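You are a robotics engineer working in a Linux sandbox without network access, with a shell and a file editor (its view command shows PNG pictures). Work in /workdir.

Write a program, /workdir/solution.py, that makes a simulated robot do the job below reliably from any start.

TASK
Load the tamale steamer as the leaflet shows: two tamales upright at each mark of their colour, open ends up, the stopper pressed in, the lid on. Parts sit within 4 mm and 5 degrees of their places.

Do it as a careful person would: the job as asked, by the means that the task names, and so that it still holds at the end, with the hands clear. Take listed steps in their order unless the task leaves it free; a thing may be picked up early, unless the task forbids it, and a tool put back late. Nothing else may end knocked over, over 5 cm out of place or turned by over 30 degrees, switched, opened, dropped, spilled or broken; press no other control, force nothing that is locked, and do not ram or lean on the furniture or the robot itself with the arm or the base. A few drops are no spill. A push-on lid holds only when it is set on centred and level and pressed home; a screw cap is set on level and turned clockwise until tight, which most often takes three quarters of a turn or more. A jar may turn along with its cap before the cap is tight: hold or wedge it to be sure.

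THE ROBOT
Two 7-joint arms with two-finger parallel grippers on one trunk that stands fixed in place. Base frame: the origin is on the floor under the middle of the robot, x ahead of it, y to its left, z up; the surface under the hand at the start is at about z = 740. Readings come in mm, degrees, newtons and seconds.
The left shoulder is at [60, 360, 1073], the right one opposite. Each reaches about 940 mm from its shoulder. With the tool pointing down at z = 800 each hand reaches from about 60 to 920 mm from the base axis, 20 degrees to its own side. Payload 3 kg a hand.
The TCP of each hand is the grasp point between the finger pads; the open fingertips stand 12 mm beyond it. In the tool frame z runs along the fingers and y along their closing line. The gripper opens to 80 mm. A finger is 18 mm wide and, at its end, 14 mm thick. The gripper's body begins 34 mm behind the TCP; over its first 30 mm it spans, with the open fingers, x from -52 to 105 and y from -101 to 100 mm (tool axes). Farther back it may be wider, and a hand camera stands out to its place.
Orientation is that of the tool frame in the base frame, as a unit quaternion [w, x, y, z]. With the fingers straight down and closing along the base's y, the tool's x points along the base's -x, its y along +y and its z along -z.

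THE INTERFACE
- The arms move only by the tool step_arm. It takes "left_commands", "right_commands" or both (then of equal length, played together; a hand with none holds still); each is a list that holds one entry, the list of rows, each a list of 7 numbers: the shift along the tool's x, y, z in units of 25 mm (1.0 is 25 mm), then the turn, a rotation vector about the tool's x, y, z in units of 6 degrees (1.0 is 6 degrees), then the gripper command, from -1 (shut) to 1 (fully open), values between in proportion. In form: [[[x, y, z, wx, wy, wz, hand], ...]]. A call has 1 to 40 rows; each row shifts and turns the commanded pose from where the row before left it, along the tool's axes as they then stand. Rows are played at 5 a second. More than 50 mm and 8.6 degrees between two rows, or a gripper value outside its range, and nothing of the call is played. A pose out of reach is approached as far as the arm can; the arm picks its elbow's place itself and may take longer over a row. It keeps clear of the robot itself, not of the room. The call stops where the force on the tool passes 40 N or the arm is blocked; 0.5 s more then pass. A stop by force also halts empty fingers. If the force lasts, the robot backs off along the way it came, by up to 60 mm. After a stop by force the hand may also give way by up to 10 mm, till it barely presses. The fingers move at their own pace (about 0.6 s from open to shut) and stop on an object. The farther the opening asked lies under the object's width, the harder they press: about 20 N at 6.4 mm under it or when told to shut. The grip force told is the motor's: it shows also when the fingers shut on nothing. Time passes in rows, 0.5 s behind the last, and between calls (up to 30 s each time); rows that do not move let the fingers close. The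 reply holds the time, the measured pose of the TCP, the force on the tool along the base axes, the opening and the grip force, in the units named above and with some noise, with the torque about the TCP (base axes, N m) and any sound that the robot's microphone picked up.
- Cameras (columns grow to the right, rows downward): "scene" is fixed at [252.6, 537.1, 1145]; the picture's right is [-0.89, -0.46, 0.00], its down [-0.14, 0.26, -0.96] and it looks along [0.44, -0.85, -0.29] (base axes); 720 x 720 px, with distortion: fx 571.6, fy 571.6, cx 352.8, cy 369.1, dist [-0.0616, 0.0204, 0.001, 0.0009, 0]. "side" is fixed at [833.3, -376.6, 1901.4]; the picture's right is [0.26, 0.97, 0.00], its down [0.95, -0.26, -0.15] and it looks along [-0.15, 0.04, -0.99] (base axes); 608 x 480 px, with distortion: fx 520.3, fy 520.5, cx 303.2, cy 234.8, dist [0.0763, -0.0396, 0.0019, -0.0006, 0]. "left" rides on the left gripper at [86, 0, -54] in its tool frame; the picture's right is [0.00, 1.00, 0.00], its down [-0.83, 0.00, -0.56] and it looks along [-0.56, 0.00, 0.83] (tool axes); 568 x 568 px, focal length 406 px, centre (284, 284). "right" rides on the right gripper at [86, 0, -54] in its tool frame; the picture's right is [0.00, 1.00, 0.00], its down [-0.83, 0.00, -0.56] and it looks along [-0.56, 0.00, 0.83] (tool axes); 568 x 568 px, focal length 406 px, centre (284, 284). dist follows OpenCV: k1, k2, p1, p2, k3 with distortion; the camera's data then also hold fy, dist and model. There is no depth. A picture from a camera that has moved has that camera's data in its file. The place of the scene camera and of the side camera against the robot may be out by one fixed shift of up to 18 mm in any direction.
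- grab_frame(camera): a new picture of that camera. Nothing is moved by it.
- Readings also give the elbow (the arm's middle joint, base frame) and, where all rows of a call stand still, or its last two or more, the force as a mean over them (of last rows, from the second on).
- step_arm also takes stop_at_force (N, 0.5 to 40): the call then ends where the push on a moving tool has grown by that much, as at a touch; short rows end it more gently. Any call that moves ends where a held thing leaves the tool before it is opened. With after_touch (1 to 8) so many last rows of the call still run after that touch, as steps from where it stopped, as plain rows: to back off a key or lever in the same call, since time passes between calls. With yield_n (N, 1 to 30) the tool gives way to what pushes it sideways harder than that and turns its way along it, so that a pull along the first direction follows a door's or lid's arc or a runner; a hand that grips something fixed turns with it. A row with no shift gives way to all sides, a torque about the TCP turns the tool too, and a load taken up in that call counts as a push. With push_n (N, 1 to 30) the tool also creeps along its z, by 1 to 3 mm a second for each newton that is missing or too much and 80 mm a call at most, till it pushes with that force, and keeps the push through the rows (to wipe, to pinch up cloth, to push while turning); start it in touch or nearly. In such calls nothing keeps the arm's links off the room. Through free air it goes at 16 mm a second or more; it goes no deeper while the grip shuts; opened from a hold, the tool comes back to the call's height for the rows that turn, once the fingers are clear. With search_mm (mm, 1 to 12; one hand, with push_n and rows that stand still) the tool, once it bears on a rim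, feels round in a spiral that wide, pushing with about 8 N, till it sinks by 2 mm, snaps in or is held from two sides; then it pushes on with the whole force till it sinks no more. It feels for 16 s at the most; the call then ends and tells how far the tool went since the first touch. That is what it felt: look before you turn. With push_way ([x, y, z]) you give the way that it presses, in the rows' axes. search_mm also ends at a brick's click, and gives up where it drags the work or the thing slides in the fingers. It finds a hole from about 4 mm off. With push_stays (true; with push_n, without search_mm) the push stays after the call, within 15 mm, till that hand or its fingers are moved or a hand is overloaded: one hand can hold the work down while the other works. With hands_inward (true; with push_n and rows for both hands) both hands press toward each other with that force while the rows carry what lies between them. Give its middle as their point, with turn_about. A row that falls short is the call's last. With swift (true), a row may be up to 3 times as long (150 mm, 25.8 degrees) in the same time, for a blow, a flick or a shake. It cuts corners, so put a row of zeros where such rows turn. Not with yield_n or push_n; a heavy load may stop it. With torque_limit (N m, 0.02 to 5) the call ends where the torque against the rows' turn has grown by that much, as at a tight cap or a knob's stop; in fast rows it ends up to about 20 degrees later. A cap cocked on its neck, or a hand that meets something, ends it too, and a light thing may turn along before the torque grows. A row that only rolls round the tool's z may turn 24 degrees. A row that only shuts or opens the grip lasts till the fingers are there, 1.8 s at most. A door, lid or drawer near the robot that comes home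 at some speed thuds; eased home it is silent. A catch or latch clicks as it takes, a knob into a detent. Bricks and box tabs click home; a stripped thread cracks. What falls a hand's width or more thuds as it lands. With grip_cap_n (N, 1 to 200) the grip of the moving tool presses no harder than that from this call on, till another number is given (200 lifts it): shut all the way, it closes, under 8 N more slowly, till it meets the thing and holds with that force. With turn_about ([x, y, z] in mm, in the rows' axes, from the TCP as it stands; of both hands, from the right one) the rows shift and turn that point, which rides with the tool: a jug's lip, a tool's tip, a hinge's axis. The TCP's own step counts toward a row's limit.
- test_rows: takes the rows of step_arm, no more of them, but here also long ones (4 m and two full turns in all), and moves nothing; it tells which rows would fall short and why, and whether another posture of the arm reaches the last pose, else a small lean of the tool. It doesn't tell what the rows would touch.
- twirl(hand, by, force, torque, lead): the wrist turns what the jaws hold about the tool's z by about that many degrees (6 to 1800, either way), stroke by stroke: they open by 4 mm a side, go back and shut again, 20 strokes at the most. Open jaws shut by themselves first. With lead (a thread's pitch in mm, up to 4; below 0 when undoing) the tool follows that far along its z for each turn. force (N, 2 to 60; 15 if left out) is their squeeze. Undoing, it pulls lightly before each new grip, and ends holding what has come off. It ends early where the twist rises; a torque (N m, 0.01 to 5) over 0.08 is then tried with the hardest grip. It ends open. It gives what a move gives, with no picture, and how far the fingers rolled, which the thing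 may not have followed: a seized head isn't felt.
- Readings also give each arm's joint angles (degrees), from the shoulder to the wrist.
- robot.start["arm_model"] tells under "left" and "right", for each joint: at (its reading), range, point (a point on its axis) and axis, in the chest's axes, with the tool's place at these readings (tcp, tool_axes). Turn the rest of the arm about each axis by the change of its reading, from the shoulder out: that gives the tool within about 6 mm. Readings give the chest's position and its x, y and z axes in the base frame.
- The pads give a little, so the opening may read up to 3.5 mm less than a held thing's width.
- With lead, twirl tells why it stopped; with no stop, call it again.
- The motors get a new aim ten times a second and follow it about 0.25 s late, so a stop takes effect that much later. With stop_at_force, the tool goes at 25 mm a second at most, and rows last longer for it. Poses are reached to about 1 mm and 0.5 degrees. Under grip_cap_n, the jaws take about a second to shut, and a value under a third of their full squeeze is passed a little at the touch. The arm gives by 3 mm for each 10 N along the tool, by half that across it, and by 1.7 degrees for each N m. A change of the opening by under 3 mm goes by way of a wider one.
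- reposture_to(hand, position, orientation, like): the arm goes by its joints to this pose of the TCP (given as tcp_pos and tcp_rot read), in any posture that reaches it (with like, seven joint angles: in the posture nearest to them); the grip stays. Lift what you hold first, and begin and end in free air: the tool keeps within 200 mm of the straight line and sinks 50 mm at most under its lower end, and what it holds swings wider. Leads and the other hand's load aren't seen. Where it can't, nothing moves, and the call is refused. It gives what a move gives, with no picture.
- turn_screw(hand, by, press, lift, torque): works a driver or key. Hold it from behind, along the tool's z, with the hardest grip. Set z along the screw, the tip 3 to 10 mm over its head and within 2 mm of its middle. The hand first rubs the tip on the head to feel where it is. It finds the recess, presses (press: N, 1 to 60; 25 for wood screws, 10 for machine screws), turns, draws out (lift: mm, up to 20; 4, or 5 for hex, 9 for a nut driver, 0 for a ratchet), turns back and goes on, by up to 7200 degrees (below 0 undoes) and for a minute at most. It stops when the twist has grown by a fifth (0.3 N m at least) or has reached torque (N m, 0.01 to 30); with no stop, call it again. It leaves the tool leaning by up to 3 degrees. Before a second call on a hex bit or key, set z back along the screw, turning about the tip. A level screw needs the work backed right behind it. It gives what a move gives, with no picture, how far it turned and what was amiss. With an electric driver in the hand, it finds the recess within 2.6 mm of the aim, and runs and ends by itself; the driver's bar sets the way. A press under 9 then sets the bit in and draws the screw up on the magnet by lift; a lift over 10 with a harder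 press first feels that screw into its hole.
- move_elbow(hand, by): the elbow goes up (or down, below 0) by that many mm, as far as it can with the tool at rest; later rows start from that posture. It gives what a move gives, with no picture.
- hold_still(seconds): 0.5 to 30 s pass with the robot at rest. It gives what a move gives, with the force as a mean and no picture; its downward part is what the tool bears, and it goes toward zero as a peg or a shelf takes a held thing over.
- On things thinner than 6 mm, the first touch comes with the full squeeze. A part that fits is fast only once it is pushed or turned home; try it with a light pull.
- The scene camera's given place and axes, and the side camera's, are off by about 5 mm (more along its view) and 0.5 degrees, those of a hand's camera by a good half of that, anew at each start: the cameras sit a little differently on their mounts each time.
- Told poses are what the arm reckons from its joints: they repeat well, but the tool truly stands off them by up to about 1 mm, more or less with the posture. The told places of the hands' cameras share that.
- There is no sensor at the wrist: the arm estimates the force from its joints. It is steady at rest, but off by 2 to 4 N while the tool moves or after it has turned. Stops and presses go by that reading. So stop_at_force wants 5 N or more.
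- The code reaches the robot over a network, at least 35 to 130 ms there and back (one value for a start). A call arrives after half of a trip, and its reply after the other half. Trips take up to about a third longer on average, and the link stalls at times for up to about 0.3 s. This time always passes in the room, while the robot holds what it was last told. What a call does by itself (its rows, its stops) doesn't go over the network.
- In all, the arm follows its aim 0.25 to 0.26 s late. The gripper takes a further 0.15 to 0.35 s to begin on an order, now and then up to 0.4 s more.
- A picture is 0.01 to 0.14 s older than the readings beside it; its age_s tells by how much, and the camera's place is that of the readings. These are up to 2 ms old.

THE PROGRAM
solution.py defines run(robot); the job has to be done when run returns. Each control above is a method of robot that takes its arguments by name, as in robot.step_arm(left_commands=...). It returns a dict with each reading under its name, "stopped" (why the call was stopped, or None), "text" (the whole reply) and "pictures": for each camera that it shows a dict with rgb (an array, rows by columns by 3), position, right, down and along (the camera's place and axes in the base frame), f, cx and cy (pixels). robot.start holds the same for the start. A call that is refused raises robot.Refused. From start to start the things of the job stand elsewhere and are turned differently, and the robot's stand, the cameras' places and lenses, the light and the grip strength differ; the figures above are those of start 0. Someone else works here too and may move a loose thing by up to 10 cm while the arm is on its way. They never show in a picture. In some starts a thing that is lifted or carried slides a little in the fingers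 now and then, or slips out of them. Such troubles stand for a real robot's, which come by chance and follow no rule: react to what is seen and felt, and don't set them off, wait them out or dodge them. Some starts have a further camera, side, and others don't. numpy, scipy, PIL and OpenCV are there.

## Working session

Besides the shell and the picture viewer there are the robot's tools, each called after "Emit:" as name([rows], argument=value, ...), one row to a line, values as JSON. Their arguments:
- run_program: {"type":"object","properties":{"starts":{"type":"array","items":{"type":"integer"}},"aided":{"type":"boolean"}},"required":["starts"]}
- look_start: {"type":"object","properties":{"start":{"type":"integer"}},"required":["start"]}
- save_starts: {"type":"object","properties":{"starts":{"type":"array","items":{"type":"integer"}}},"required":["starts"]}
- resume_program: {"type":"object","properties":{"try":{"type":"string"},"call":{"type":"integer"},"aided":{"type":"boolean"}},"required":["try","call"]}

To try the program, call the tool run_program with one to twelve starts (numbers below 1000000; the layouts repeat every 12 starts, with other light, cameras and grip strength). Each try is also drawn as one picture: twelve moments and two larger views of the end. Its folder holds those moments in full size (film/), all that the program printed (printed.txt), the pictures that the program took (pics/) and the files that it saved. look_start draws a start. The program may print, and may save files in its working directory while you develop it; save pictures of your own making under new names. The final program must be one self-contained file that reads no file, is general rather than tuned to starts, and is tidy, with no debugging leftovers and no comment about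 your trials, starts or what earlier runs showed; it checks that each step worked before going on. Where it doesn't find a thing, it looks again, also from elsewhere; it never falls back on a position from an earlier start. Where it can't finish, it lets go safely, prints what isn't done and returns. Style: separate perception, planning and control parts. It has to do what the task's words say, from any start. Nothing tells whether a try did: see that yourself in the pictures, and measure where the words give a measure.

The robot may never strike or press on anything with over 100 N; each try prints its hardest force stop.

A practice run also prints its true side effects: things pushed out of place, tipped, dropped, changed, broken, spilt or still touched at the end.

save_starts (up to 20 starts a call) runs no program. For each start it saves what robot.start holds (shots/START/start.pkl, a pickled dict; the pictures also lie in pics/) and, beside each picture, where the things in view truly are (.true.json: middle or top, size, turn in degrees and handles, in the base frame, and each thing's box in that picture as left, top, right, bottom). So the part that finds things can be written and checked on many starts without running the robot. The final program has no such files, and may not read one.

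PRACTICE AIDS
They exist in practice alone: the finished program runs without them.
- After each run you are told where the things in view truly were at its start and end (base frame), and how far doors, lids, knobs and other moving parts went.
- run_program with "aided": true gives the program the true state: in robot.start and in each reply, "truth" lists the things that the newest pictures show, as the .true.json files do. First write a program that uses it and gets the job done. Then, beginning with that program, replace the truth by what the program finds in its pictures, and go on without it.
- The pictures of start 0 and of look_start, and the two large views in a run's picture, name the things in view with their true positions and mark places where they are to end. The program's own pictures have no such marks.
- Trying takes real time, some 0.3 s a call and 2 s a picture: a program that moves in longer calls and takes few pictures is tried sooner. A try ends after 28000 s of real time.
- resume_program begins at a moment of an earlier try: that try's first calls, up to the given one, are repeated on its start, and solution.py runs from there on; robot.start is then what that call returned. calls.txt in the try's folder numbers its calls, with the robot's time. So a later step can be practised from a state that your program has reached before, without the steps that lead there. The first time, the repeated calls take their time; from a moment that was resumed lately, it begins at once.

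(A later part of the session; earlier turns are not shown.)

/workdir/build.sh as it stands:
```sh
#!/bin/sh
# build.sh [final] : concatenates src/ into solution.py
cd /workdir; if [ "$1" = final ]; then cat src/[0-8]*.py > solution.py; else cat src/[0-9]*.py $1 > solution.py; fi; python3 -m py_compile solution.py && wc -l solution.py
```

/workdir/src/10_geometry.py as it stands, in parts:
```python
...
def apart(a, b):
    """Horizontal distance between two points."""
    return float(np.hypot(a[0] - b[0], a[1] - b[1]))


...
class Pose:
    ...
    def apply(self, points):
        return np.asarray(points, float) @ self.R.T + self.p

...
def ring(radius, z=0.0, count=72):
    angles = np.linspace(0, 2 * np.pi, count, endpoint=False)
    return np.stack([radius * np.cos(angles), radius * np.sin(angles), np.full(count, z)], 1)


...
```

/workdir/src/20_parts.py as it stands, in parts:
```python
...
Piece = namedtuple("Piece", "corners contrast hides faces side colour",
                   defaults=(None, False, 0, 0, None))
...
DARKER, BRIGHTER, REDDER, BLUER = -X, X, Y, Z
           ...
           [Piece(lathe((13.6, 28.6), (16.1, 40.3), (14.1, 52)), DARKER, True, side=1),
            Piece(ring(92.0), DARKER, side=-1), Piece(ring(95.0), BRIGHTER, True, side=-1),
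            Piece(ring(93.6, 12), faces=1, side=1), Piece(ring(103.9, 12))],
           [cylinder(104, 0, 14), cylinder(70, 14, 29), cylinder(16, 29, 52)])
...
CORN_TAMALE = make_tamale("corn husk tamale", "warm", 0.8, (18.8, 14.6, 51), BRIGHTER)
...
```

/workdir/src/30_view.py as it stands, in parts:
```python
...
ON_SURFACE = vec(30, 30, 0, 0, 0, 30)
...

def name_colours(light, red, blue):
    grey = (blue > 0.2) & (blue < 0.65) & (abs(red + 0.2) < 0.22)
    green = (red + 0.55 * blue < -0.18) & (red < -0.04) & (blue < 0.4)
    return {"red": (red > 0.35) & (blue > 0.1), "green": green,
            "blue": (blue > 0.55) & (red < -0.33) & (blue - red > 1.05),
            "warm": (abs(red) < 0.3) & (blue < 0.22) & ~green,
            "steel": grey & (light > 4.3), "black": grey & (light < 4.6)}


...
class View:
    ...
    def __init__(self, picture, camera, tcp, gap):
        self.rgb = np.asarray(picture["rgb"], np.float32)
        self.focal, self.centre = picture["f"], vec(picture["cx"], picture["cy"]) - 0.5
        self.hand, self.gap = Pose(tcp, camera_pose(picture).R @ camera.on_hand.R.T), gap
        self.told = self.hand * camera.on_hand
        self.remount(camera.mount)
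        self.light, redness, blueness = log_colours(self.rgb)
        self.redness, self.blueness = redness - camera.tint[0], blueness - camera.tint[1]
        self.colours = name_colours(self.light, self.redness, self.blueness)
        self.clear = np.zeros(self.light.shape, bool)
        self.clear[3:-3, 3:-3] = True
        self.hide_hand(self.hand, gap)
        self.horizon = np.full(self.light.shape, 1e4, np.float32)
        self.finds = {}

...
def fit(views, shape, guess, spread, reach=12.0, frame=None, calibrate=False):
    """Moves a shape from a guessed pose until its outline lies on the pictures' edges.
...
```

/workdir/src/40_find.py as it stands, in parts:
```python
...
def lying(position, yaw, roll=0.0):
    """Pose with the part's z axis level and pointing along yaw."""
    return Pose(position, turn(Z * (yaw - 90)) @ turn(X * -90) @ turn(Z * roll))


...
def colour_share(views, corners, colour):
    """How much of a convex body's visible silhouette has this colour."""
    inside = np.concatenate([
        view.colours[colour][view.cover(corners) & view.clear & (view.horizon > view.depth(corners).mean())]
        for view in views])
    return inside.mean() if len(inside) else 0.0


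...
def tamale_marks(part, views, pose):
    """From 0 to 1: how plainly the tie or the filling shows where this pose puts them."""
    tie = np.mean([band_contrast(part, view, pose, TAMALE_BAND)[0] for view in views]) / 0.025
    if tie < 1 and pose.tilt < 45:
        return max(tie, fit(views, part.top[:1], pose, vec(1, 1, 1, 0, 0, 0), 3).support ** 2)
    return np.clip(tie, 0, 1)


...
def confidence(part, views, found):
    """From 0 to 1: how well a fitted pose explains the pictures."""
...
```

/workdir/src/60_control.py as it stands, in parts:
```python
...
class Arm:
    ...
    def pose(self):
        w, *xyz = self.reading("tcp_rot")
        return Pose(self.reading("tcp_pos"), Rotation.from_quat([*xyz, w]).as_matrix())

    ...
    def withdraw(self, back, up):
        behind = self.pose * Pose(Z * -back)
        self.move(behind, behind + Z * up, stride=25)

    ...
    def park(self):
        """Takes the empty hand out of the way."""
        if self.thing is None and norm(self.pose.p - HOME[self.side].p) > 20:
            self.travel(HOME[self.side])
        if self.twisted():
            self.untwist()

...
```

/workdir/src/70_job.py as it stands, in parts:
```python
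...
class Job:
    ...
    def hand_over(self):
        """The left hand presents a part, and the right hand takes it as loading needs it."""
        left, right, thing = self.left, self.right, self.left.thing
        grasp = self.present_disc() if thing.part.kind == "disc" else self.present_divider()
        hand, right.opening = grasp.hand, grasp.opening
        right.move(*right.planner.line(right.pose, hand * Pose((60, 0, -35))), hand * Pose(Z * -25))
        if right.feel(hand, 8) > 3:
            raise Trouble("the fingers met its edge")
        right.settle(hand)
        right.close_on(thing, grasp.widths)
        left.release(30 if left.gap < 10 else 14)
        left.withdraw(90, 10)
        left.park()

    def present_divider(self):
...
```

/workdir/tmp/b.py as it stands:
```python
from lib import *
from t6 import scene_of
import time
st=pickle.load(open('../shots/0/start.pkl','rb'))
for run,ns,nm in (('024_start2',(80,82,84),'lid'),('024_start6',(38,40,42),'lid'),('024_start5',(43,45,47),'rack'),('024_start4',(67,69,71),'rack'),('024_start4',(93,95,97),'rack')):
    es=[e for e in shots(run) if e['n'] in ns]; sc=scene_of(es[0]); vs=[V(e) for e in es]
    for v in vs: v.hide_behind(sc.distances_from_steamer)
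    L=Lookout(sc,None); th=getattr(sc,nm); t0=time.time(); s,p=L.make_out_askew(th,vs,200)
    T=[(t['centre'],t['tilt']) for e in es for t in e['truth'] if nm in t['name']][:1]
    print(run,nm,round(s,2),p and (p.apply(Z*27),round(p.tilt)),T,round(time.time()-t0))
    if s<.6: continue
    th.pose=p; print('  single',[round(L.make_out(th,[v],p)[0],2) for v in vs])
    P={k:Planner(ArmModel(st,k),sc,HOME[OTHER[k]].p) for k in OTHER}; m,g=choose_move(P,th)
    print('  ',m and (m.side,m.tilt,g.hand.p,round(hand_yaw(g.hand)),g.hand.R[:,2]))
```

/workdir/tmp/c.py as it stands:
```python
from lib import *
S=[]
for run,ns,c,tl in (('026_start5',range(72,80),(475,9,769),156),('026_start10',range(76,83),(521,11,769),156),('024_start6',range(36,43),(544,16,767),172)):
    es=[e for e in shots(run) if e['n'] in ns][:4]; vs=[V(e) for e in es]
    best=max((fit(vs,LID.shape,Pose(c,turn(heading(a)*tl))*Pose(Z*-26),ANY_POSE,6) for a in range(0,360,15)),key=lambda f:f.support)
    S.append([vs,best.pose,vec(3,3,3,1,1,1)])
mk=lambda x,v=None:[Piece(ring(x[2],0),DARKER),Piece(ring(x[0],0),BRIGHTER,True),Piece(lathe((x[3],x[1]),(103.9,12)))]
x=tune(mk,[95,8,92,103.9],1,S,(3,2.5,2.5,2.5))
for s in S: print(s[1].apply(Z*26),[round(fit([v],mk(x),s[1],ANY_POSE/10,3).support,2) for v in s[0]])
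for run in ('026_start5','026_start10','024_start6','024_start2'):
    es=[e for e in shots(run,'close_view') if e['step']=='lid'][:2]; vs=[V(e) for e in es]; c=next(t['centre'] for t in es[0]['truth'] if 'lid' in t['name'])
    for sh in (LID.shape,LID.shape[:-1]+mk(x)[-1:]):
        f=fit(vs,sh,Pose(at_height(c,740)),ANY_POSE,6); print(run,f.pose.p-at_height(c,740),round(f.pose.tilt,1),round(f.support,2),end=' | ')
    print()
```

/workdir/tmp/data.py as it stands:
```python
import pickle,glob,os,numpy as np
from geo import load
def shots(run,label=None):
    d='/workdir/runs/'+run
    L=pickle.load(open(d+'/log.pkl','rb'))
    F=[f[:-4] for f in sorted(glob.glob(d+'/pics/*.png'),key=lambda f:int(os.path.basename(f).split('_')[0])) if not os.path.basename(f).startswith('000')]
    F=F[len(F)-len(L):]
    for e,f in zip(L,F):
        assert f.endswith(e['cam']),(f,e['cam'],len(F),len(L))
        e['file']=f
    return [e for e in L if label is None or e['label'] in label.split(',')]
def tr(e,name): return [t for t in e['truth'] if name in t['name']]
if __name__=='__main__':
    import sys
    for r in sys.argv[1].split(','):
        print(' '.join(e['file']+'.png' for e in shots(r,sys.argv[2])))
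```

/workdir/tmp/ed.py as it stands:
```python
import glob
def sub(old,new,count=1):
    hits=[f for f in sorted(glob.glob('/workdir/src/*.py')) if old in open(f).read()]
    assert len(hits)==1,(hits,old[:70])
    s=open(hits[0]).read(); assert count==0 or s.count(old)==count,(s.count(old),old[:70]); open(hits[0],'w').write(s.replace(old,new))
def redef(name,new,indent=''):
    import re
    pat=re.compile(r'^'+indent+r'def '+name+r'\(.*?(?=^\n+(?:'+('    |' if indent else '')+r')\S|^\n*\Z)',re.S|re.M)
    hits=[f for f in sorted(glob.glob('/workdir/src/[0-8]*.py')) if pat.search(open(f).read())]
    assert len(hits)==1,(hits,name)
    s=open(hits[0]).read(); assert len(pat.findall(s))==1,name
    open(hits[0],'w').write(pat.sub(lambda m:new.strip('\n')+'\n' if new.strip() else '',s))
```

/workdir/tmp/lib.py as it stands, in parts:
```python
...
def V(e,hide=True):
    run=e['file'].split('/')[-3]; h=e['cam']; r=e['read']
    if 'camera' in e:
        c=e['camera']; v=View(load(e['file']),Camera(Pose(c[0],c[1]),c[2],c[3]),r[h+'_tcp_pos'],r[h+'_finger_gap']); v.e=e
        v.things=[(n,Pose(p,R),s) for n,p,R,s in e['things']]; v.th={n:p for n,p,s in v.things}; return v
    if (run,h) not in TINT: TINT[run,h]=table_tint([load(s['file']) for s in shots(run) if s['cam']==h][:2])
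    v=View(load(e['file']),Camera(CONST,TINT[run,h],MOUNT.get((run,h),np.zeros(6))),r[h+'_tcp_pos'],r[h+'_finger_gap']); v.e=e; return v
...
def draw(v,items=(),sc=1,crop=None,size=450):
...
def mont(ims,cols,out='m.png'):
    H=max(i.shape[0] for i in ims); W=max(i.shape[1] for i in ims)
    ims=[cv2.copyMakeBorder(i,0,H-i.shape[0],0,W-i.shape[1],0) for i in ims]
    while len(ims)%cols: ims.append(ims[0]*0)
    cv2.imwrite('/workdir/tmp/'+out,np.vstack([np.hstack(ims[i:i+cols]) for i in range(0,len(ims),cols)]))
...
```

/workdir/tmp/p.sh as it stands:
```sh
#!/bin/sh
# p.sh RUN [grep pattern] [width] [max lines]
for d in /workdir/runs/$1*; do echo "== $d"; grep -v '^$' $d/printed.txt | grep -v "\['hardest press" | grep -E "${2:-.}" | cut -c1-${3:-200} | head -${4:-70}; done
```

```bash
cd /workdir/tmp; python3 - <<'E'
from ed import *
sub('''Piece(ring(92.0), DARKER, side=-1), Piece(ring(95.0), BRIGHTER, True, side=-1),
            Piece(ring(93.6, 12), faces=1, side=1), Piece(ring(103.9, 12))],''','''Piece(ring(91.8), DARKER, side=-1), Piece(ring(94.8), BRIGHTER, True, side=-1),
            Piece(ring(104.0, 8), side=-1), Piece(ring(93.6, 12), faces=1, side=1),
            Piece(ring(103.9, 12), side=1)],''')
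E
sed -i 's/^mk=.*/mk=lambda x,v=None:LID.shape/; s/^x=tune.*/x=0/' c.py; python3 c.py | head -3;  python3 b.py | grep -v '^   ' | head -4
```

```text
[474.88   8.93 769.32] [np.float64(0.97), np.float64(0.92), np.float64(0.95)]
[520.54  10.74 768.46] [np.float64(0.85), np.float64(0.77), np.float64(0.83), np.float64(0.81)]
[544.42  16.01 768.87] [np.float64(0.99), np.float64(0.91), np.float64(0.95), np.float64(0.93)]
024_start2 lid 0.81 (array([ 678.22, -209.09,  846.58]), 73) [([678.0, -208.0, 844.0], 74)] 9
  single [0.95, 0.98, 0.66]
024_start6 lid 0.84 (array([544.43,  16.09, 767.88]), 172) [([544.0, 16.0, 767.0], 172)] 9
  single [0.82, 0.86, 0.84]
```

```bash
cd /workdir; ./build.sh
```

```text
2092 solution.py
```

Emit:
run_program(starts=[48,51,52,56,57,59], aided=true)

```text
start 48: the program ran to its end; ended at 1400 s after 708 calls; force stops 0; side effects: none; picture: runs/027_start48/film.png
truly, at the start (base frame, mm): steaming rack middle [652.0, -23.0, 769.0], turned -86.0 degrees; wide divider middle [744.0, 98.0, 788.0], turned 2.0 degrees; narrow divider middle [742.0, 146.0, 788.0], turned 2.0 degrees; banana leaf tamale middle [611.0, -501.0, 760.0], turned -107.0 degrees; banana leaf tamale middle [711.0, -613.0, 760.0], turned -111.0 degrees; corn husk tamale middle [589.0, -568.0, 760.0], turned -108.0 degrees; corn husk tamale middle [543.0, -700.0, 760.0], turned -110.0 degrees; banana leaf tamale middle [566.0, -632.0, 760.0], turned -107.0 degrees; banana leaf tamale middle [666.0, -743.0, 760.0], turned -111.0 degrees; corn husk tamale middle [734.0, -545.0, 760.0], turned -108.0 degrees; corn husk tamale middle [688.0, -677.0, 760.0], turned -110.0 degrees; steamer lid middle [897.0, -59.0, 766.0], turned -92.0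 degrees; filler stopper middle [481.0, -144.0, 754.0], turned 4.0 degrees; tamale tray middle [638.0, -622.0, 746.0], turned -109.0 degrees; divider holder middle [743.0, 122.0, 751.0], turned 2.0 degrees; cone strainer middle [160.0, -695.0, 765.0], turned -180.0 degrees
truly, at the end (base frame, mm): steaming rack middle [765.0, -289.0, 773.0], turned -76.0 degrees; wide divider middle [765.0, -288.0, 816.0], turned -90.0 degrees; narrow divider middle [765.0, -289.0, 816.0], turned -179.0 degrees; banana leaf tamale middle [707.0, -264.0, 828.0], turned 137.0 degrees; banana leaf tamale middle [822.0, -313.0, 828.0], turned 136.0 degrees; corn husk tamale middle [788.0, -230.0, 828.0], turned 46.0 degrees; corn husk tamale middle [742.0, -347.0, 828.0], turned 45.0 degrees; banana leaf tamale middle [739.0, -230.0, 828.0], turned 136.0 degrees; banana leaf tamale middle [790.0, -345.0, 828.0], turned 136.0 degrees; corn husk tamale middle [823.0, -263.0, 828.0], turned 46.0 degrees; corn husk tamale middle [707.0, -313.0, 828.0], turned 45.0 degrees; steamer lid middle [765.0, -289.0, 918.0], turned 30.0 degrees; filler stopper middle [639.0, -289.0, 792.0], turned -75.0 degrees; crank nut middle [545.0, 330.0, 748.0], turned -90.0 degrees; mill crank middle [547.0, 443.0, 777.0], turned -87.0 degrees; corn hopper middle [650.0, 320.0, 767.0], turned -90.0 degrees

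start 51: the program ran to its end; ended at 1280 s after 688 calls; force stops 0; side effects: none; picture: runs/027_start51/film.png
truly, at the start (base frame, mm): steaming rack middle [656.0, 22.0, 769.0], turned -88.0 degrees; wide divider middle [696.0, 153.0, 788.0], turned -3.0 degrees; narrow divider middle [699.0, 201.0, 788.0], turned -3.0 degrees; banana leaf tamale middle [609.0, -452.0, 760.0], turned -100.0 degrees; banana leaf tamale middle [721.0, -551.0, 760.0], turned -104.0 degrees; corn husk tamale middle [595.0, -521.0, 760.0], turned -101.0 degrees; corn husk tamale middle [566.0, -657.0, 760.0], turned -103.0 degrees; banana leaf tamale middle [581.0, -587.0, 760.0], turned -100.0 degrees; banana leaf tamale middle [693.0, -686.0, 760.0], turned -104.0 degrees; corn husk tamale middle [736.0, -480.0, 760.0], turned -101.0 degrees; corn husk tamale middle [707.0, -617.0, 760.0], turned -103.0 degrees; steamer lid middle [872.0, -5.0, 766.0], turned -95.0 degrees; filler stopper middle [515.0, -203.0, 754.0], turned -104.0 degrees; cone strainer middle [160.0, -645.0, 765.0], turned -180.0 degrees; divider holder middle [697.0, 177.0, 751.0], turned -3.0 degrees; tamale tray middle [650.0, -569.0, 746.0], turned -102.0 degrees
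truly, at the end (base frame, mm): steaming rack middle [764.0, -239.0, 773.0], turned -79.0 degrees; wide divider middle [764.0, -237.0, 816.0], turned -90.0 degrees; narrow divider middle [764.0, -237.0, 816.0], turned 180.0 degrees; banana leaf tamale middle [707.0, -212.0, 828.0], turned 135.0 degrees; banana leaf tamale middle [821.0, -262.0, 828.0], turned 135.0 degrees; corn husk tamale middle [790.0, -180.0, 828.0], turned 45.0 degrees; corn husk tamale middle [707.0, -261.0, 828.0], turned 45.0 degrees; banana leaf tamale middle [740.0, -179.0, 828.0], turned 135.0 degrees; banana leaf tamale middle [789.0, -296.0, 828.0], turned 135.0 degrees; corn husk tamale middle [824.0, -213.0, 828.0], turned 45.0 degrees; corn husk tamale middle [740.0, -294.0, 828.0], turned 44.0 degrees; steamer lid middle [765.0, -238.0, 918.0], turned -122.0 degrees; filler stopper middle [639.0, -237.0, 792.0], turned 176.0 degrees; crank nut middle [545.0, 380.0, 748.0], turned -90.0 degrees; corn hopper middle [650.0, 370.0, 767.0], turned -90.0 degrees

start 52: the program ran to its end; ended at 1457 s after 755 calls; force stops 0; side effects: none; picture: runs/027_start52/film.png
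truly, at the start (base frame, mm): steaming rack middle [655.0, -5.0, 769.0], turned -90.0 degrees; wide divider middle [708.0, 138.0, 788.0], turned 16.0 degrees; narrow divider middle [695.0, 185.0, 788.0], turned 16.0 degrees; banana leaf tamale middle [595.0, -448.0, 760.0], turned -103.0 degrees; banana leaf tamale middle [702.0, -552.0, 760.0], turned -107.0 degrees; corn husk tamale middle [577.0, -516.0, 760.0], turned -104.0 degrees; corn husk tamale middle [542.0, -651.0, 760.0], turned -106.0 degrees; banana leaf tamale middle [560.0, -582.0, 760.0], turned -103.0 degrees; banana leaf tamale middle [667.0, -685.0, 760.0], turned -107.0 degrees; corn husk tamale middle [721.0, -482.0, 760.0], turned -104.0 degrees; corn husk tamale middle [685.0, -618.0, 760.0], turned -106.0 degrees; steamer lid middle [891.0, -18.0, 766.0], turned -89.0 degrees; filler stopper middle [584.0, -160.0, 754.0], turned 157.0 degrees; tamale tray middle [630.0, -566.0, 746.0], turned -105.0 degrees; steamer pot middle [747.0, -240.0, 820.0], turned -90.0 degrees; cone strainer middle [160.0, -645.0, 765.0], turned -180.0 degrees
truly, at the end (base frame, mm): steaming rack middle [761.0, -241.0, 773.0], turned -92.0 degrees; wide divider middle [763.0, -243.0, 816.0], turned -91.0 degrees; narrow divider middle [764.0, -243.0, 816.0], turned 179.0 degrees; banana leaf tamale middle [705.0, -218.0, 828.0], turned 135.0 degrees; banana leaf tamale middle [820.0, -268.0, 828.0], turned 135.0 degrees; corn husk tamale middle [789.0, -185.0, 828.0], turned 44.0 degrees; corn husk tamale middle [703.0, -266.0, 828.0], turned 44.0 degrees; banana leaf tamale middle [739.0, -185.0, 828.0], turned 134.0 degrees; banana leaf tamale middle [786.0, -301.0, 828.0], turned -45.0 degrees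; corn husk tamale middle [821.0, -219.0, 828.0], turned 45.0 degrees; corn husk tamale middle [737.0, -299.0, 828.0], turned 44.0 degrees; steamer lid middle [764.0, -243.0, 918.0], turned -96.0 degrees; filler stopper middle [637.0, -242.0, 792.0], turned 163.0 degrees; corn hopper middle [650.0, 370.0, 767.0], turned -90.0 degrees; tamale tray middle [630.0, -566.0, 746.0], turned -105.0 degrees

start 56: the program ran to its end; ended at 1198 s after 640 calls; force stops 0; side effects: none; picture: runs/027_start56/film.png
truly, at the start (base frame, mm): steaming rack middle [655.0, -5.0, 769.0], turned -90.0 degrees; wide divider middle [678.0, 140.0, 788.0], turned 14.0 degrees; narrow divider middle [666.0, 186.0, 788.0], turned 14.0 degrees; banana leaf tamale middle [568.0, -472.0, 760.0], turned -76.0 degrees; banana leaf tamale middle [710.0, -517.0, 760.0], turned -80.0 degrees; corn husk tamale middle [582.0, -541.0, 760.0], turned -77.0 degrees; corn husk tamale middle [610.0, -678.0, 760.0], turned -79.0 degrees; banana leaf tamale middle [596.0, -607.0, 760.0], turned -76.0 degrees; banana leaf tamale middle [738.0, -652.0, 760.0], turned -80.0 degrees; corn husk tamale middle [696.0, -447.0, 760.0], turned -77.0 degrees; corn husk tamale middle [724.0, -584.0, 760.0], turned -79.0 degrees; steamer lid middle [870.0, -16.0, 766.0], turned -89.0 degrees; filler stopper middle [516.0, -189.0, 754.0], turned 64.0 degrees; tamale tray middle [652.0, -562.0, 746.0], turned -78.0 degrees; cone strainer middle [160.0, -645.0, 765.0], turned -180.0 degrees; divider holder middle [672.0, 163.0, 751.0], turned 14.0 degrees
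truly, at the end (base frame, mm): steaming rack middle [766.0, -239.0, 773.0], turned -80.0 degrees; wide divider middle [766.0, -240.0, 816.0], turned -90.0 degrees; narrow divider middle [766.0, -240.0, 816.0], turned -180.0 degrees; banana leaf tamale middle [708.0, -216.0, 828.0], turned 136.0 degrees; banana leaf tamale middle [741.0, -181.0, 828.0], turned 135.0 degrees; corn husk tamale middle [824.0, -216.0, 828.0], turned 44.0 degrees; corn husk tamale middle [708.0, -264.0, 828.0], turned 45.0 degrees; banana leaf tamale middle [824.0, -264.0, 828.0], turned 135.0 degrees; banana leaf tamale middle [791.0, -298.0, 828.0], turned 134.0 degrees; corn husk tamale middle [792.0, -182.0, 828.0], turned 44.0 degrees; corn husk tamale middle [742.0, -298.0, 828.0], turned 44.0 degrees; steamer lid middle [765.0, -239.0, 918.0], turned -95.0 degrees; filler stopper middle [640.0, -240.0, 792.0], turned -16.0 degrees; crank nut middle [545.0, 380.0, 748.0], turned -90.0 degrees; corn hopper middle [650.0, 370.0, 767.0], turned -90.0 degrees

start 57: the program ran to its end; ended at 1349 s after 693 calls; force stops 0; side effects: none; picture: runs/027_start57/film.png
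truly, at the start (base frame, mm): steaming rack middle [396.0, -89.0, 769.0], turned -1.0 degrees; wide divider middle [818.0, 134.0, 788.0], turned 9.0 degrees; narrow divider middle [811.0, 181.0, 788.0], turned 9.0 degrees; banana leaf tamale middle [613.0, -451.0, 760.0], turned -102.0 degrees; banana leaf tamale middle [721.0, -552.0, 760.0], turned -106.0 degrees; corn husk tamale middle [596.0, -518.0, 760.0], turned -103.0 degrees; corn husk tamale middle [562.0, -654.0, 760.0], turned -105.0 degrees; banana leaf tamale middle [580.0, -584.0, 760.0], turned -102.0 degrees; banana leaf tamale middle [688.0, -686.0, 760.0], turned -106.0 degrees; corn husk tamale middle [739.0, -483.0, 760.0], turned -103.0 degrees; corn husk tamale middle [705.0, -618.0, 760.0], turned -105.0 degrees; steamer lid middle [875.0, -20.0, 766.0], turned -90.0 degrees; filler stopper middle [589.0, -360.0, 754.0], turned 59.0 degrees; tamale tray middle [650.0, -568.0, 746.0], turned -104.0 degrees; cone strainer middle [160.0, -645.0, 765.0], turned -180.0 degrees; steamer pot middle [747.0, -240.0, 820.0], turned -90.0 degrees
truly, at the end (base frame, mm): steaming rack middle [765.0, -240.0, 773.0], turned 10.0 degrees; wide divider middle [767.0, -240.0, 816.0], turned -90.0 degrees; narrow divider middle [766.0, -241.0, 816.0], turned 180.0 degrees; banana leaf tamale middle [708.0, -216.0, 828.0], turned 135.0 degrees; banana leaf tamale middle [823.0, -265.0, 828.0], turned 136.0 degrees; corn husk tamale middle [790.0, -181.0, 828.0], turned 46.0 degrees; corn husk tamale middle [707.0, -264.0, 828.0], turned 46.0 degrees; banana leaf tamale middle [742.0, -181.0, 828.0], turned 134.0 degrees; banana leaf tamale middle [790.0, -298.0, 828.0], turned 135.0 degrees; corn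 husk tamale middle [823.0, -215.0, 828.0], turned 46.0 degrees; corn husk tamale middle [740.0, -297.0, 828.0], turned 45.0 degrees; steamer lid middle [766.0, -240.0, 918.0], turned -95.0 degrees; filler stopper middle [640.0, -240.0, 792.0], turned 113.0 degrees; crank nut middle [545.0, 380.0, 748.0], turned -90.0 degrees; mill crank middle [547.0, 493.0, 777.0], turned -87.0 degrees; corn hopper middle [650.0, 370.0, 767.0], turned -90.0 degrees

start 59: the program ran to its end; ended at 1779 s after 824 calls; force stops 0; side effects: none; picture: runs/027_start59/film.png
truly, at the start (base frame, mm): steaming rack middle [655.0, -5.0, 769.0], turned -90.0 degrees; wide divider middle [742.0, 133.0, 788.0], turned 8.0 degrees; narrow divider middle [735.0, 180.0, 788.0], turned 8.0 degrees; banana leaf tamale middle [622.0, -456.0, 760.0], turned -94.0 degrees; banana leaf tamale middle [744.0, -541.0, 760.0], turned -98.0 degrees; corn husk tamale middle [615.0, -525.0, 760.0], turned -95.0 degrees; corn husk tamale middle [601.0, -664.0, 760.0], turned -97.0 degrees; banana leaf tamale middle [609.0, -593.0, 760.0], turned -94.0 degrees; banana leaf tamale middle [731.0, -678.0, 760.0], turned -98.0 degrees; corn husk tamale middle [752.0, -469.0, 760.0], turned -95.0 degrees; corn husk tamale middle [738.0, -609.0, 760.0], turned -97.0 degrees; steamer lid middle [875.0, -20.0, 766.0], turned -90.0 degrees; filler stopper middle [457.0, -172.0, 754.0], turned 35.0 degrees; cone strainer middle [160.0, -645.0, 765.0], turned -180.0 degrees; divider holder middle [738.0, 157.0, 751.0], turned 8.0 degrees
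truly, at the end (base frame, mm): steaming rack middle [766.0, -240.0, 773.0], turned -79.0 degrees; wide divider middle [765.0, -239.0, 816.0], turned -90.0 degrees; narrow divider middle [765.0, -240.0, 816.0], turned -180.0 degrees; banana leaf tamale middle [707.0, -214.0, 828.0], turned 136.0 degrees; banana leaf tamale middle [740.0, -182.0, 828.0], turned 135.0 degrees; corn husk tamale middle [789.0, -181.0, 828.0], turned 44.0 degrees; corn husk tamale middle [707.0, -265.0, 828.0], turned 45.0 degrees; banana leaf tamale middle [823.0, -264.0, 828.0], turned 136.0 degrees; banana leaf tamale middle [789.0, -297.0, 828.0], turned 135.0 degrees; corn husk tamale middle [823.0, -214.0, 828.0], turned 44.0 degrees; corn husk tamale middle [740.0, -297.0, 828.0], turned 45.0 degrees; steamer lid middle [765.0, -240.0, 918.0], turned -91.0 degrees; filler stopper middle [639.0, -240.0, 792.0], turned -45.0 degrees; crank nut middle [545.0, 380.0, 748.0], turned -90.0 degrees; mill crank middle [547.0, 493.0, 777.0], turned -87.0 degrees; corn hopper middle [650.0, 370.0, 767.0], turned -90.0 degrees
```

```bash
cd /workdir; tmp/p.sh 027 'Load|Not in|loaded|False|askew|search|drag|felt|Error|rror' 150 25
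```

```text
== /workdir/runs/027_start48
Loading the wide divider: it slipped out of the left hand.
Loading the wide divider: the left hand fell short of its aim.
Loading the banana leaf tamale: it slipped out of the right hand.
Loading the banana leaf tamale: it slipped out of the right hand.
Loading the banana leaf tamale: it slipped out of the right hand.
  [661 1286] drag lid [896.5 -59.  765.6] yaw 4 tilt 0.0 err [-0.5  0.  -0.4] (-92.0 0)
The steamer is loaded.
== /workdir/runs/027_start51
Loading the banana leaf tamale: it slipped out of the right hand.
Loading the banana leaf tamale: it slipped out of the right hand.
Loading the corn husk tamale: it slipped out of the right hand.
  [634 1164] drag lid [870.8  -5.2 765.8] yaw 5 tilt 0.0 err [-1.2 -0.2 -0.2] (-95.0 0)
The steamer is loaded.
== /workdir/runs/027_start52
Loading the banana leaf tamale: it slipped out of the right hand.
Loading the banana leaf tamale: it slipped out of the right hand.
Loading the banana leaf tamale: it slipped out of the right hand.
Loading the corn husk tamale: it slipped out of the right hand.
  [604 1161] judge corn h False [-1.4  0.5  0. ] [0.  0.  0.9] sup 0.21 pot [ 763.  -242.3  741.3] -0.7  0.5 ERR [ 68.7 -67.6 159.5] (59.0 0)
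  [701 1341] drag lid [890.8 -18.2 765.9] yaw 1 tilt 0.0 err [-0.2 -0.2 -0.1] (-89.0 0)
The steamer is loaded.
== /workdir/runs/027_start56
  [591 1092] drag lid [869.8 -17.3 765.2] yaw 1 tilt 0.0 err [-0.2 -1.3 -0.8] (-89.0 0)
The steamer is loaded.
== /workdir/runs/027_start57
  [638 1235] drag lid [874.2 -19.6 765.1] yaw 4 tilt 0.0 err [-0.8  0.4 -0.9] (-90.0 0)
The steamer is loaded.
== /workdir/runs/027_start59
  [282 529] felt [502.3 -60.8 817.5] left 7.0 yaw 155 pitch 50 open 41
  [285 533] felt [502.   19.1 817.6] left 7.1 yaw 155 pitch 50 open 41
  [288 538] felt [ 441.  -140.8  817.5] left 7.0 yaw 155 pitch 50 open 41
Loading the corn husk tamale: it can't be made out.
  [437 878] askew 60 0.90 (array([500.8, -59.5, 756.4]), 90)
  [496 1023] askew 200 0.26 (array([626.1, -37.4, 752. ]), 93)
  [496 1023] search corn husk tamale
  [600 1285] askew 200 0.00 None
  [600 1285] search corn husk tamale
Loading the corn husk tamale: it slipped out of the right hand.
  [702 1526] askew 60 0.84 (array([500. , -60.3, 756.6]), 90)
  [712 1549] felt [502.1 -61.1 836.7] left 26.9 yaw 155 pitch 50 open 40
  [715 1553] felt [501.8  19.7 836.9] left 27.2 yaw 155 pitch 50 open 40
  [718 1557] felt [ 442.9 -141.4  842.4] left 32.7 yaw 155 pitch 50 open 39
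  [752 1630] drag lid [874.4 -18.9 765.4] yaw -0 tilt 0.0 err [-0.6  1.1 -0.6] (-90.0 0)
Loading the lid: it slipped out of the right hand.
The steamer is loaded.
```

```bash
cd /workdir; tmp/p.sh 027_start48 . 200 22 | sed -n 8,16p; tmp/p.sh 027_start59 . 150 200 | grep -v 'judge.*True' | sed -n 9,60p; cd tmp; cat > c.py <<'E'
from lib import *
for e in shots('027_start59'):
    if 392<e['n']<440 or 484<e['n']<504: print(e['n'],e['label'][:6],np.round(e['read']['right_tcp_pos']).astype(int),end='; ')
E
python3 c.py
```

```text
  [63 114] STEP wide divider 2 
Loading the wide divider: it slipped out of the left hand.
  [82 148] locate wide d [735.4  99.  790.1] yaw 2 tilt 0.0 err [0.4 1.  2.1] (2.0 0) score 0.99
  [90 162] grip wide d [589.4 -10.5 938.8] yaw -50 tilt 0.4 err [-0.6 -0.5  1.8] (-50.0 0) [-56.7  -1.   59.3] sup 0.89
  [98 175] !! step_arm left [512.7, 81.9, 1045.4] [-1.5, 0.1, -2.3] [-91.  19. 120. 143. -16.  21.  -9.] ['left hand out of reach, approached as far as the arm can: row 5 (row 5: the arm would meet th
  [99 176] !! step_arm left [512.7, 81.6, 1045.7] [-1.3, 0.1, -2.4] [-91.  19. 120. 143. -16.  21.  -9.] ['left hand out of reach, approached as far as the arm can: row 1 (row 1: the arm would meet th
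Loading the wide divider: the left hand fell short of its aim.
  [108 196] grip wide d [ 764.9 -288.2  960.9] yaw -90 tilt 0.3 err [-0.1 -0.2 -0.1] (-90.0 0) [-15.9  -0.   37.7] sup 0.84
  [116 214] judge wide d True [0.4 0.2 0.1] [ 0.  0. -0.] sup 0.89 pot [ 764.6 -288.6  741. ] 0.1  0.0 err [-0.5  0.8  1. ] (-90.0 0)
  [105 203] locate narrow [735.7 184.1 790.9] yaw 9 tilt 0.0 ERR [1.7 0.1 2.9] (9.0 0) score 0.92
  [138 264] STEP banana leaf tamale 6 
  [192 364] STEP banana leaf tamale 5 
  [257 476] STEP banana leaf tamale 7 
  [282 529] felt [502.3 -60.8 817.5] left 7.0 yaw 155 pitch 50 open 41
  [285 533] felt [502.   19.1 817.6] left 7.1 yaw 155 pitch 50 open 41
  [288 538] felt [ 441.  -140.8  817.5] left 7.0 yaw 155 pitch 50 open 41
  [314 586] STEP banana leaf tamale 4 
  [375 704] STEP corn husk tamale 10 
Loading the corn husk tamale: it can't be made out.
  [437 878] askew 60 0.90 (array([500.8, -59.5, 756.4]), 90)
  [437 878] locate corn h [500.8 -59.5 756.4] yaw 150 tilt 90.3 err [-0.2  0.5  0.4] (-30.0 90) score 0.90
  [452 921] locate corn h [499.  -59.4 791.2] yaw -114 tilt 0.2 err [-0.   0.6 -0.8] (65.0 0) score 0.90
  [460 938] grip corn h [ 789.7 -180.3  976.7] yaw -134 tilt 0.2 err [-0.3  0.7  1.7] (44.0 0) [-0.  -0.1 48.2] sup 0.82
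  [473 960] STEP corn husk tamale 9 
  [496 1023] askew 200 0.26 (array([626.1, -37.4, 752. ]), 93)
  [496 1023] search corn husk tamale
  [570 1206] STEP corn husk tamale 8 
  [600 1285] askew 200 0.00 None
  [600 1285] search corn husk tamale
  [614 1334] locate corn h [500.7 -60.5 758.5] yaw 15 tilt 90.0 err [ 0.7 -0.5  2.5] (-30.0 90) score 0.72
  [656 1415] STEP corn husk tamale 11 
  [666 1438] !! step_arm right [505.9, -81.3, 796.8] [0.7, 4.9, -1.0] [ 26.  25.   5. 131.  -7.  24. -20.] ['stopped in row 17 (right hand): the held 
Loading the corn husk tamale: it slipped out of the right hand.
  [681 1477] locate corn h [ 531.5 -241.2  756.8] yaw -50 tilt 90.0 err [-0.5 -0.2  0.8] (-50.0 90) score 0.92
  [702 1526] askew 60 0.84 (array([500. , -60.3, 756.6]), 90)
  [702 1526] locate corn h [500.  -60.3 756.6] yaw 150 tilt 90.1 err [-0.  -0.3  0.6] (-30.0 90) score 0.84
  [712 1549] felt [502.1 -61.1 836.7] left 26.9 yaw 155 pitch 50 open 40
  [715 1553] felt [501.8  19.7 836.9] left 27.2 yaw 155 pitch 50 open 40
  [718 1557] felt [ 442.9 -141.4  842.4] left 32.7 yaw 155 pitch 50 open 39
  [731 1591] locate corn h [ 438.6 -139.4  793.3] yaw 66 tilt 0.0 err [-0.4  0.6  1.3] (65.0 0) score 0.90
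  [737 1602] grip corn h [ 707.4 -264.1  972. ] yaw 45 tilt 0.4 err [ 0.4 -0.1  1. ] (45.0 0) [-0.3 -0.3 50.7] sup 0.92
  [748 1622] STEP lid 12 
  [752 1630] drag lid [874.4 -18.9 765.4] yaw -0 tilt 0.0 err [-0.6  1.1 -0.6] (-90.0 0)
Loading the lid: it slipped out of the right hand.
  [800 1740] locate lid [498.3 -60.5 766. ] yaw -0 tilt 0.0 err [-0.7  0.5 -0. ] (-101.0 0) score 0.98
  [812 1759] grip lid [ 764.5 -236.4  949.7] yaw 10 tilt 0.1 err [-0.5  1.6 -0.3] (-91.0 0) [-0.7  0.6 46.3] sup 0.83
  [817 1768] !! step_arm right [765.4, -240.3, 937.6] [-0.9, -0.6, 1.6]  []
The steamer is loaded.
393 close_ [490 -55 900]; 395 close_ [ 473 -108  990]; 397 close_ [447 -40 990]; 399 close_ [544 -95 990]; 401 close_ [490 -57 904]; 403 close_ [ 473 -108  993]; 405 close_ [449 -41 994]; 407 close_ [543 -96 995]; 409 close_ [491 -55 900]; 411 close_ [ 473 -109  991]; 413 close_ [448 -41 990]; 415 close_ [544 -96 990]; 417 close_ [490 -57 904]; 419 close_ [ 474 -109  995]; 421 close_ [448 -42 994]; 423 close_ [544 -96 994]; 427 close_ [490 -55 900]; 429 close_ [ 473 -108  990]; 431 close_ [449 -41 990]; 433 close_ [543 -95 990]; 435 close_ [491 -57 905]; 437 close_ [495 -69 903]; 490 close_ [489 -60 900]; 492 close_ [ 472 -107  990]; 494 close_ [448 -41 990]; 496 close_ [543 -96 990]; 498 search [ 429 -149 1099]; 500 search [ 700  -20 1059]; 502 search [ 640 -250 1100]; 
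```

```bash
cd /workdir/tmp; cat > c.py <<'E'
from lib import *
ims=[]
for e in shots('027_start59'):
    if e['n'] in (393,395,437,490,492,702):
        v=V(e); t=min((t for t in e['truth'] if 'husk' in t['name']),key=lambda t:apart(t['centre'],(500,-60)))
        f=fit([v],CORN_TAMALE.shape,lying(t['centre'],60),ON_SURFACE/10,4); f2=fit([v],CORN_TAMALE.shape,lying(t['centre'],240),ON_SURFACE/10,4)
        print(e['n'],t['centre'],t['yaw'],[(round(f.support,2),round(f.seen,2),round(colour_share([v],f.pose.apply(CORN_TAMALE.shape[-1].corners),'warm'),2),round(float(tamale_marks(CORN_TAMALE,[v],f.pose)),2),round(confidence(CORN_TAMALE,[v],f),2)) for f in (f,f2)])
        ims.append(draw(v,[(CORN_TAMALE.shape,f.pose)],crop=True,size=330))
        if e['n'] in (393,490): ims.append(draw(v,sc=.58))
mont(ims,4)
E
python3 c.py | sed 's/np.float64//g'
```

```text
393 [501.0, -60.0, 756.0] -30.0 [((0.67), (1.0), (0.49), 1.0, 0.23), ((0.45), (1.0), (0.49), 0.0, 0.15)]
395 [501.0, -60.0, 756.0] -30.0 [((0.84), (1.0), (0.52), 1.0, 0.31), ((0.59), (1.0), (0.52), 0.0, 0.22)]
437 [501.0, -60.0, 756.0] -30.0 [((0.88), (1.0), (0.92), 1.0, 0.88), ((0.6), (1.0), (0.92), 0.0, 0.3)]
490 [500.0, -59.0, 756.0] -10.0 [((0.37), (1.0), (0.5), 1.0, 0.13), ((0.3), (1.0), (0.49), 0.0, 0.1)]
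492 [500.0, -59.0, 756.0] -10.0 [((0.34), (1.0), (0.5), 1.0, 0.12), ((0.28), (1.0), (0.48), 0.0, 0.09)]
702 [500.0, -60.0, 756.0] -30.0 [((0.89), (1.0), (0.89), 1.0, 0.89), ((0.59), (1.0), (0.89), 0.0, 0.29)]
```

View /workdir/tmp/m.png

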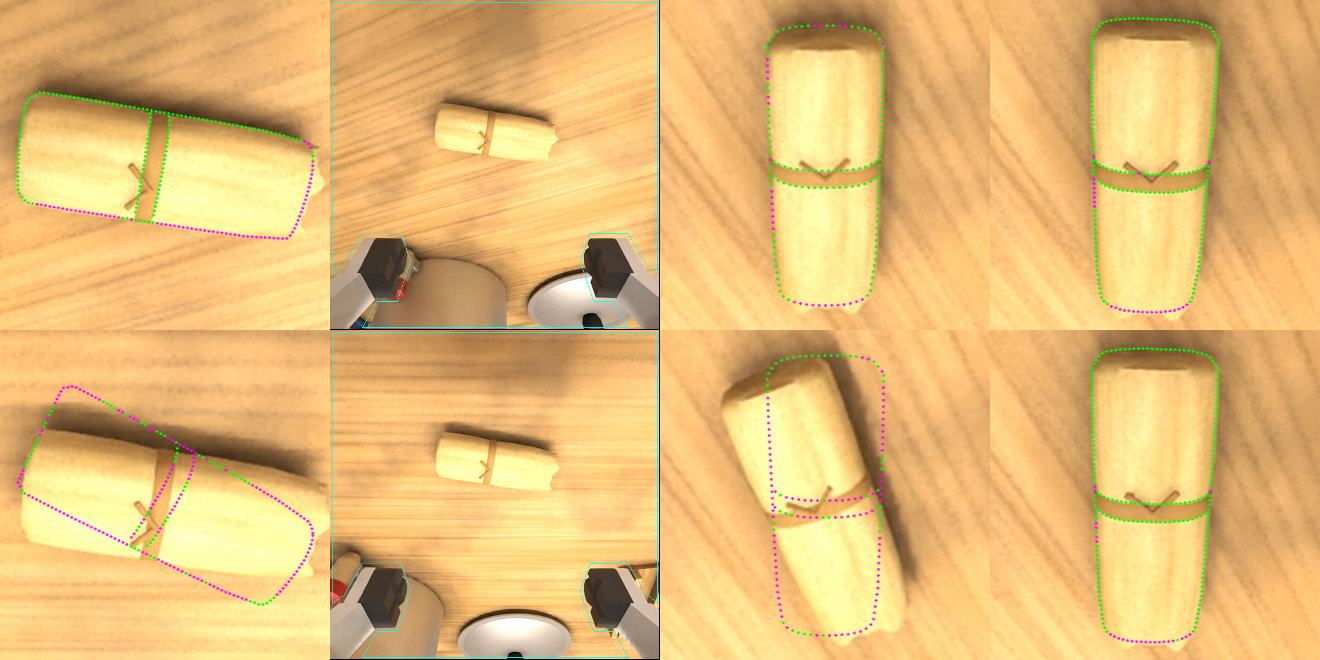

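```bash
cd /workdir/tmp; python3 - <<'E'
from ed import *
sub('''        left.withdraw(90, 10)
        left.park()
''','''        left.withdraw(90, 10)
''')
redef('name_colours','''
def name_colours(light, red, blue, glare):
    """Masks by colour name; glare marks where the red channel is overexposed."""
    grey = (blue > 0.2) & (blue < 0.65) & (abs(red + 0.2) < 0.22)
    green = (red + 0.55 * blue < -0.18) & (red < -0.04) & (blue < 0.4) & ~glare
    return {"red": (red > 0.35) & (blue > 0.1), "green": green,
            "blue": (blue > 0.55) & (red < -0.33) & (blue - red > 1.05),
            "warm": (abs(red) < 0.3) & (blue < 0.22) & ~green | glare,
            "steel": grey & (light > 4.3), "black": grey & (light < 4.6)}
''')
sub('''name_colours(self.light, self.redness, self.blueness)''','''name_colours(self.light, self.redness, self.blueness,
                                    glare=self.light + redness > np.log(250))''')
E
python3 c.py | sed 's/np.float64//g' | head -3; du -sh ../shots/0; df -h /workdir | tail -1
```

```text
393 [501.0, -60.0, 756.0] -30.0 [((0.92), (1.0), (1.0), 1.0, 0.92), ((0.61), (1.0), (1.0), 0.0, 0.3)]
395 [501.0, -60.0, 756.0] -30.0 [((0.87), (1.0), (1.0), 1.0, 0.87), ((0.6), (1.0), (1.0), 0.0, 0.3)]
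437 [501.0, -60.0, 756.0] -30.0 [((0.88), (1.0), (1.0), 1.0, 0.88), ((0.6), (1.0), (1.0), 0.0, 0.3)]
6.3M	../shots/0
/dev/vda        252G  3.3G   78G   5% /
```

Emit:
save_starts(starts=[60,61,62,63,64,65,66,67,68,69,70,71,72,73,74,75,76,77,78,79])

```text
shots/60: start.pkl, pics/000_scene.true.json, pics/000_right.true.json, pics/000_left.true.json, pics/000_side.true.json
shots/61: start.pkl, pics/000_scene.true.json, pics/000_right.true.json, pics/000_left.true.json, pics/000_side.true.json
shots/62: start.pkl, pics/000_scene.true.json, pics/000_right.true.json, pics/000_left.true.json, pics/000_side.true.json
shots/63: start.pkl, pics/000_scene.true.json, pics/000_right.true.json, pics/000_left.true.json, pics/000_side.true.json
shots/64: start.pkl, pics/000_scene.true.json, pics/000_right.true.json, pics/000_left.true.json, pics/000_side.true.json
shots/65: start.pkl, pics/000_scene.true.json, pics/000_right.true.json, pics/000_left.true.json, pics/000_side.true.json
shots/66: start.pkl, pics/000_scene.true.json, pics/000_right.true.json, pics/000_left.true.json, pics/000_side.true.json
shots/67: start.pkl, pics/000_scene.true.json, pics/000_right.true.json, pics/000_left.true.json, pics/000_side.true.json
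shots/68: start.pkl, pics/000_scene.true.json, pics/000_right.true.json, pics/000_left.true.json, pics/000_side.true.json
shots/69: start.pkl, pics/000_scene.true.json, pics/000_right.true.json, pics/000_left.true.json, pics/000_side.true.json
shots/70: start.pkl, pics/000_scene.true.json, pics/000_right.true.json, pics/000_left.true.json, pics/000_side.true.json
shots/71: start.pkl, pics/000_scene.true.json, pics/000_right.true.json, pics/000_left.true.json, pics/000_side.true.json
shots/72: start.pkl, pics/000_scene.true.json, pics/000_right.true.json, pics/000_left.true.json, pics/000_side.true.json
shots/73: start.pkl, pics/000_scene.true.json, pics/000_right.true.json, pics/000_left.true.json, pics/000_side.true.json
shots/74: start.pkl, pics/000_scene.true.json, pics/000_right.true.json, pics/000_left.true.json, pics/000_side.true.json
shots/75: start.pkl, pics/000_scene.true.json, pics/000_right.true.json, pics/000_left.true.json, pics/000_side.true.json
shots/76: start.pkl, pics/000_scene.true.json, pics/000_right.true.json, pics/000_left.true.json, pics/000_side.true.json
shots/77: start.pkl, pics/000_scene.true.json, pics/000_right.true.json, pics/000_left.true.json, pics/000_side.true.json
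shots/78: start.pkl, pics/000_scene.true.json, pics/000_right.true.json, pics/000_left.true.json, pics/000_side.true.json
shots/79: start.pkl, pics/000_scene.true.json, pics/000_right.true.json, pics/000_left.true.json, pics/000_side.true.json
```

Emit:
save_starts(starts=[80,81,82,83,84,85,86,87,88,89,90,91,92,93,94,95,96,97,98,99])

```text
shots/80: start.pkl, pics/000_scene.true.json, pics/000_right.true.json, pics/000_left.true.json, pics/000_side.true.json
shots/81: start.pkl, pics/000_scene.true.json, pics/000_right.true.json, pics/000_left.true.json, pics/000_side.true.json
shots/82: start.pkl, pics/000_scene.true.json, pics/000_right.true.json, pics/000_left.true.json, pics/000_side.true.json
shots/83: start.pkl, pics/000_scene.true.json, pics/000_right.true.json, pics/000_left.true.json, pics/000_side.true.json
shots/84: start.pkl, pics/000_scene.true.json, pics/000_right.true.json, pics/000_left.true.json, pics/000_side.true.json
shots/85: start.pkl, pics/000_scene.true.json, pics/000_right.true.json, pics/000_left.true.json, pics/000_side.true.json
shots/86: start.pkl, pics/000_scene.true.json, pics/000_right.true.json, pics/000_left.true.json, pics/000_side.true.json
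shots/87: start.pkl, pics/000_scene.true.json, pics/000_right.true.json, pics/000_left.true.json, pics/000_side.true.json
shots/88: start.pkl, pics/000_scene.true.json, pics/000_right.true.json, pics/000_left.true.json, pics/000_side.true.json
shots/89: start.pkl, pics/000_scene.true.json, pics/000_right.true.json, pics/000_left.true.json, pics/000_side.true.json
shots/90: start.pkl, pics/000_scene.true.json, pics/000_right.true.json, pics/000_left.true.json, pics/000_side.true.json
shots/91: start.pkl, pics/000_scene.true.json, pics/000_right.true.json, pics/000_left.true.json, pics/000_side.true.json
shots/92: start.pkl, pics/000_scene.true.json, pics/000_right.true.json, pics/000_left.true.json, pics/000_side.true.json
shots/93: start.pkl, pics/000_scene.true.json, pics/000_right.true.json, pics/000_left.true.json, pics/000_side.true.json
shots/94: start.pkl, pics/000_scene.true.json, pics/000_right.true.json, pics/000_left.true.json, pics/000_side.true.json
shots/95: start.pkl, pics/000_scene.true.json, pics/000_right.true.json, pics/000_left.true.json, pics/000_side.true.json
shots/96: start.pkl, pics/000_scene.true.json, pics/000_right.true.json, pics/000_left.true.json, pics/000_side.true.json
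shots/97: start.pkl, pics/000_scene.true.json, pics/000_right.true.json, pics/000_left.true.json, pics/000_side.true.json
shots/98: start.pkl, pics/000_scene.true.json, pics/000_right.true.json, pics/000_left.true.json, pics/000_side.true.json
shots/99: start.pkl, pics/000_scene.true.json, pics/000_right.true.json, pics/000_left.true.json, pics/000_side.true.json
```

Emit:
save_starts(starts=[100,101,102,103,104,105,106,107,108,109,110,111,112,113,114,115,116,117,118,59])

```text
shots/100: start.pkl, pics/000_scene.true.json, pics/000_right.true.json, pics/000_left.true.json, pics/000_side.true.json
shots/101: start.pkl, pics/000_scene.true.json, pics/000_right.true.json, pics/000_left.true.json, pics/000_side.true.json
shots/102: start.pkl, pics/000_scene.true.json, pics/000_right.true.json, pics/000_left.true.json, pics/000_side.true.json
shots/103: start.pkl, pics/000_scene.true.json, pics/000_right.true.json, pics/000_left.true.json, pics/000_side.true.json
shots/104: start.pkl, pics/000_scene.true.json, pics/000_right.true.json, pics/000_left.true.json, pics/000_side.true.json
shots/105: start.pkl, pics/000_scene.true.json, pics/000_right.true.json, pics/000_left.true.json, pics/000_side.true.json
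shots/106: start.pkl, pics/000_scene.true.json, pics/000_right.true.json, pics/000_left.true.json, pics/000_side.true.json
shots/107: start.pkl, pics/000_scene.true.json, pics/000_right.true.json, pics/000_left.true.json, pics/000_side.true.json
shots/108: start.pkl, pics/000_scene.true.json, pics/000_right.true.json, pics/000_left.true.json, pics/000_side.true.json
shots/109: start.pkl, pics/000_scene.true.json, pics/000_right.true.json, pics/000_left.true.json, pics/000_side.true.json
shots/110: start.pkl, pics/000_scene.true.json, pics/000_right.true.json, pics/000_left.true.json, pics/000_side.true.json
shots/111: start.pkl, pics/000_scene.true.json, pics/000_right.true.json, pics/000_left.true.json, pics/000_side.true.json
shots/112: start.pkl, pics/000_scene.true.json, pics/000_right.true.json, pics/000_left.true.json, pics/000_side.true.json
shots/113: start.pkl, pics/000_scene.true.json, pics/000_right.true.json, pics/000_left.true.json, pics/000_side.true.json
shots/114: start.pkl, pics/000_scene.true.json, pics/000_right.true.json, pics/000_left.true.json, pics/000_side.true.json
shots/115: start.pkl, pics/000_scene.true.json, pics/000_right.true.json, pics/000_left.true.json, pics/000_side.true.json
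shots/116: start.pkl, pics/000_scene.true.json, pics/000_right.true.json, pics/000_left.true.json, pics/000_side.true.json
shots/117: start.pkl, pics/000_scene.true.json, pics/000_right.true.json, pics/000_left.true.json, pics/000_side.true.json
shots/118: start.pkl, pics/000_scene.true.json, pics/000_right.true.json, pics/000_left.true.json, pics/000_side.true.json
shots/59: start.pkl, pics/000_scene.true.json, pics/000_right.true.json, pics/000_left.true.json, pics/000_side.true.json
```

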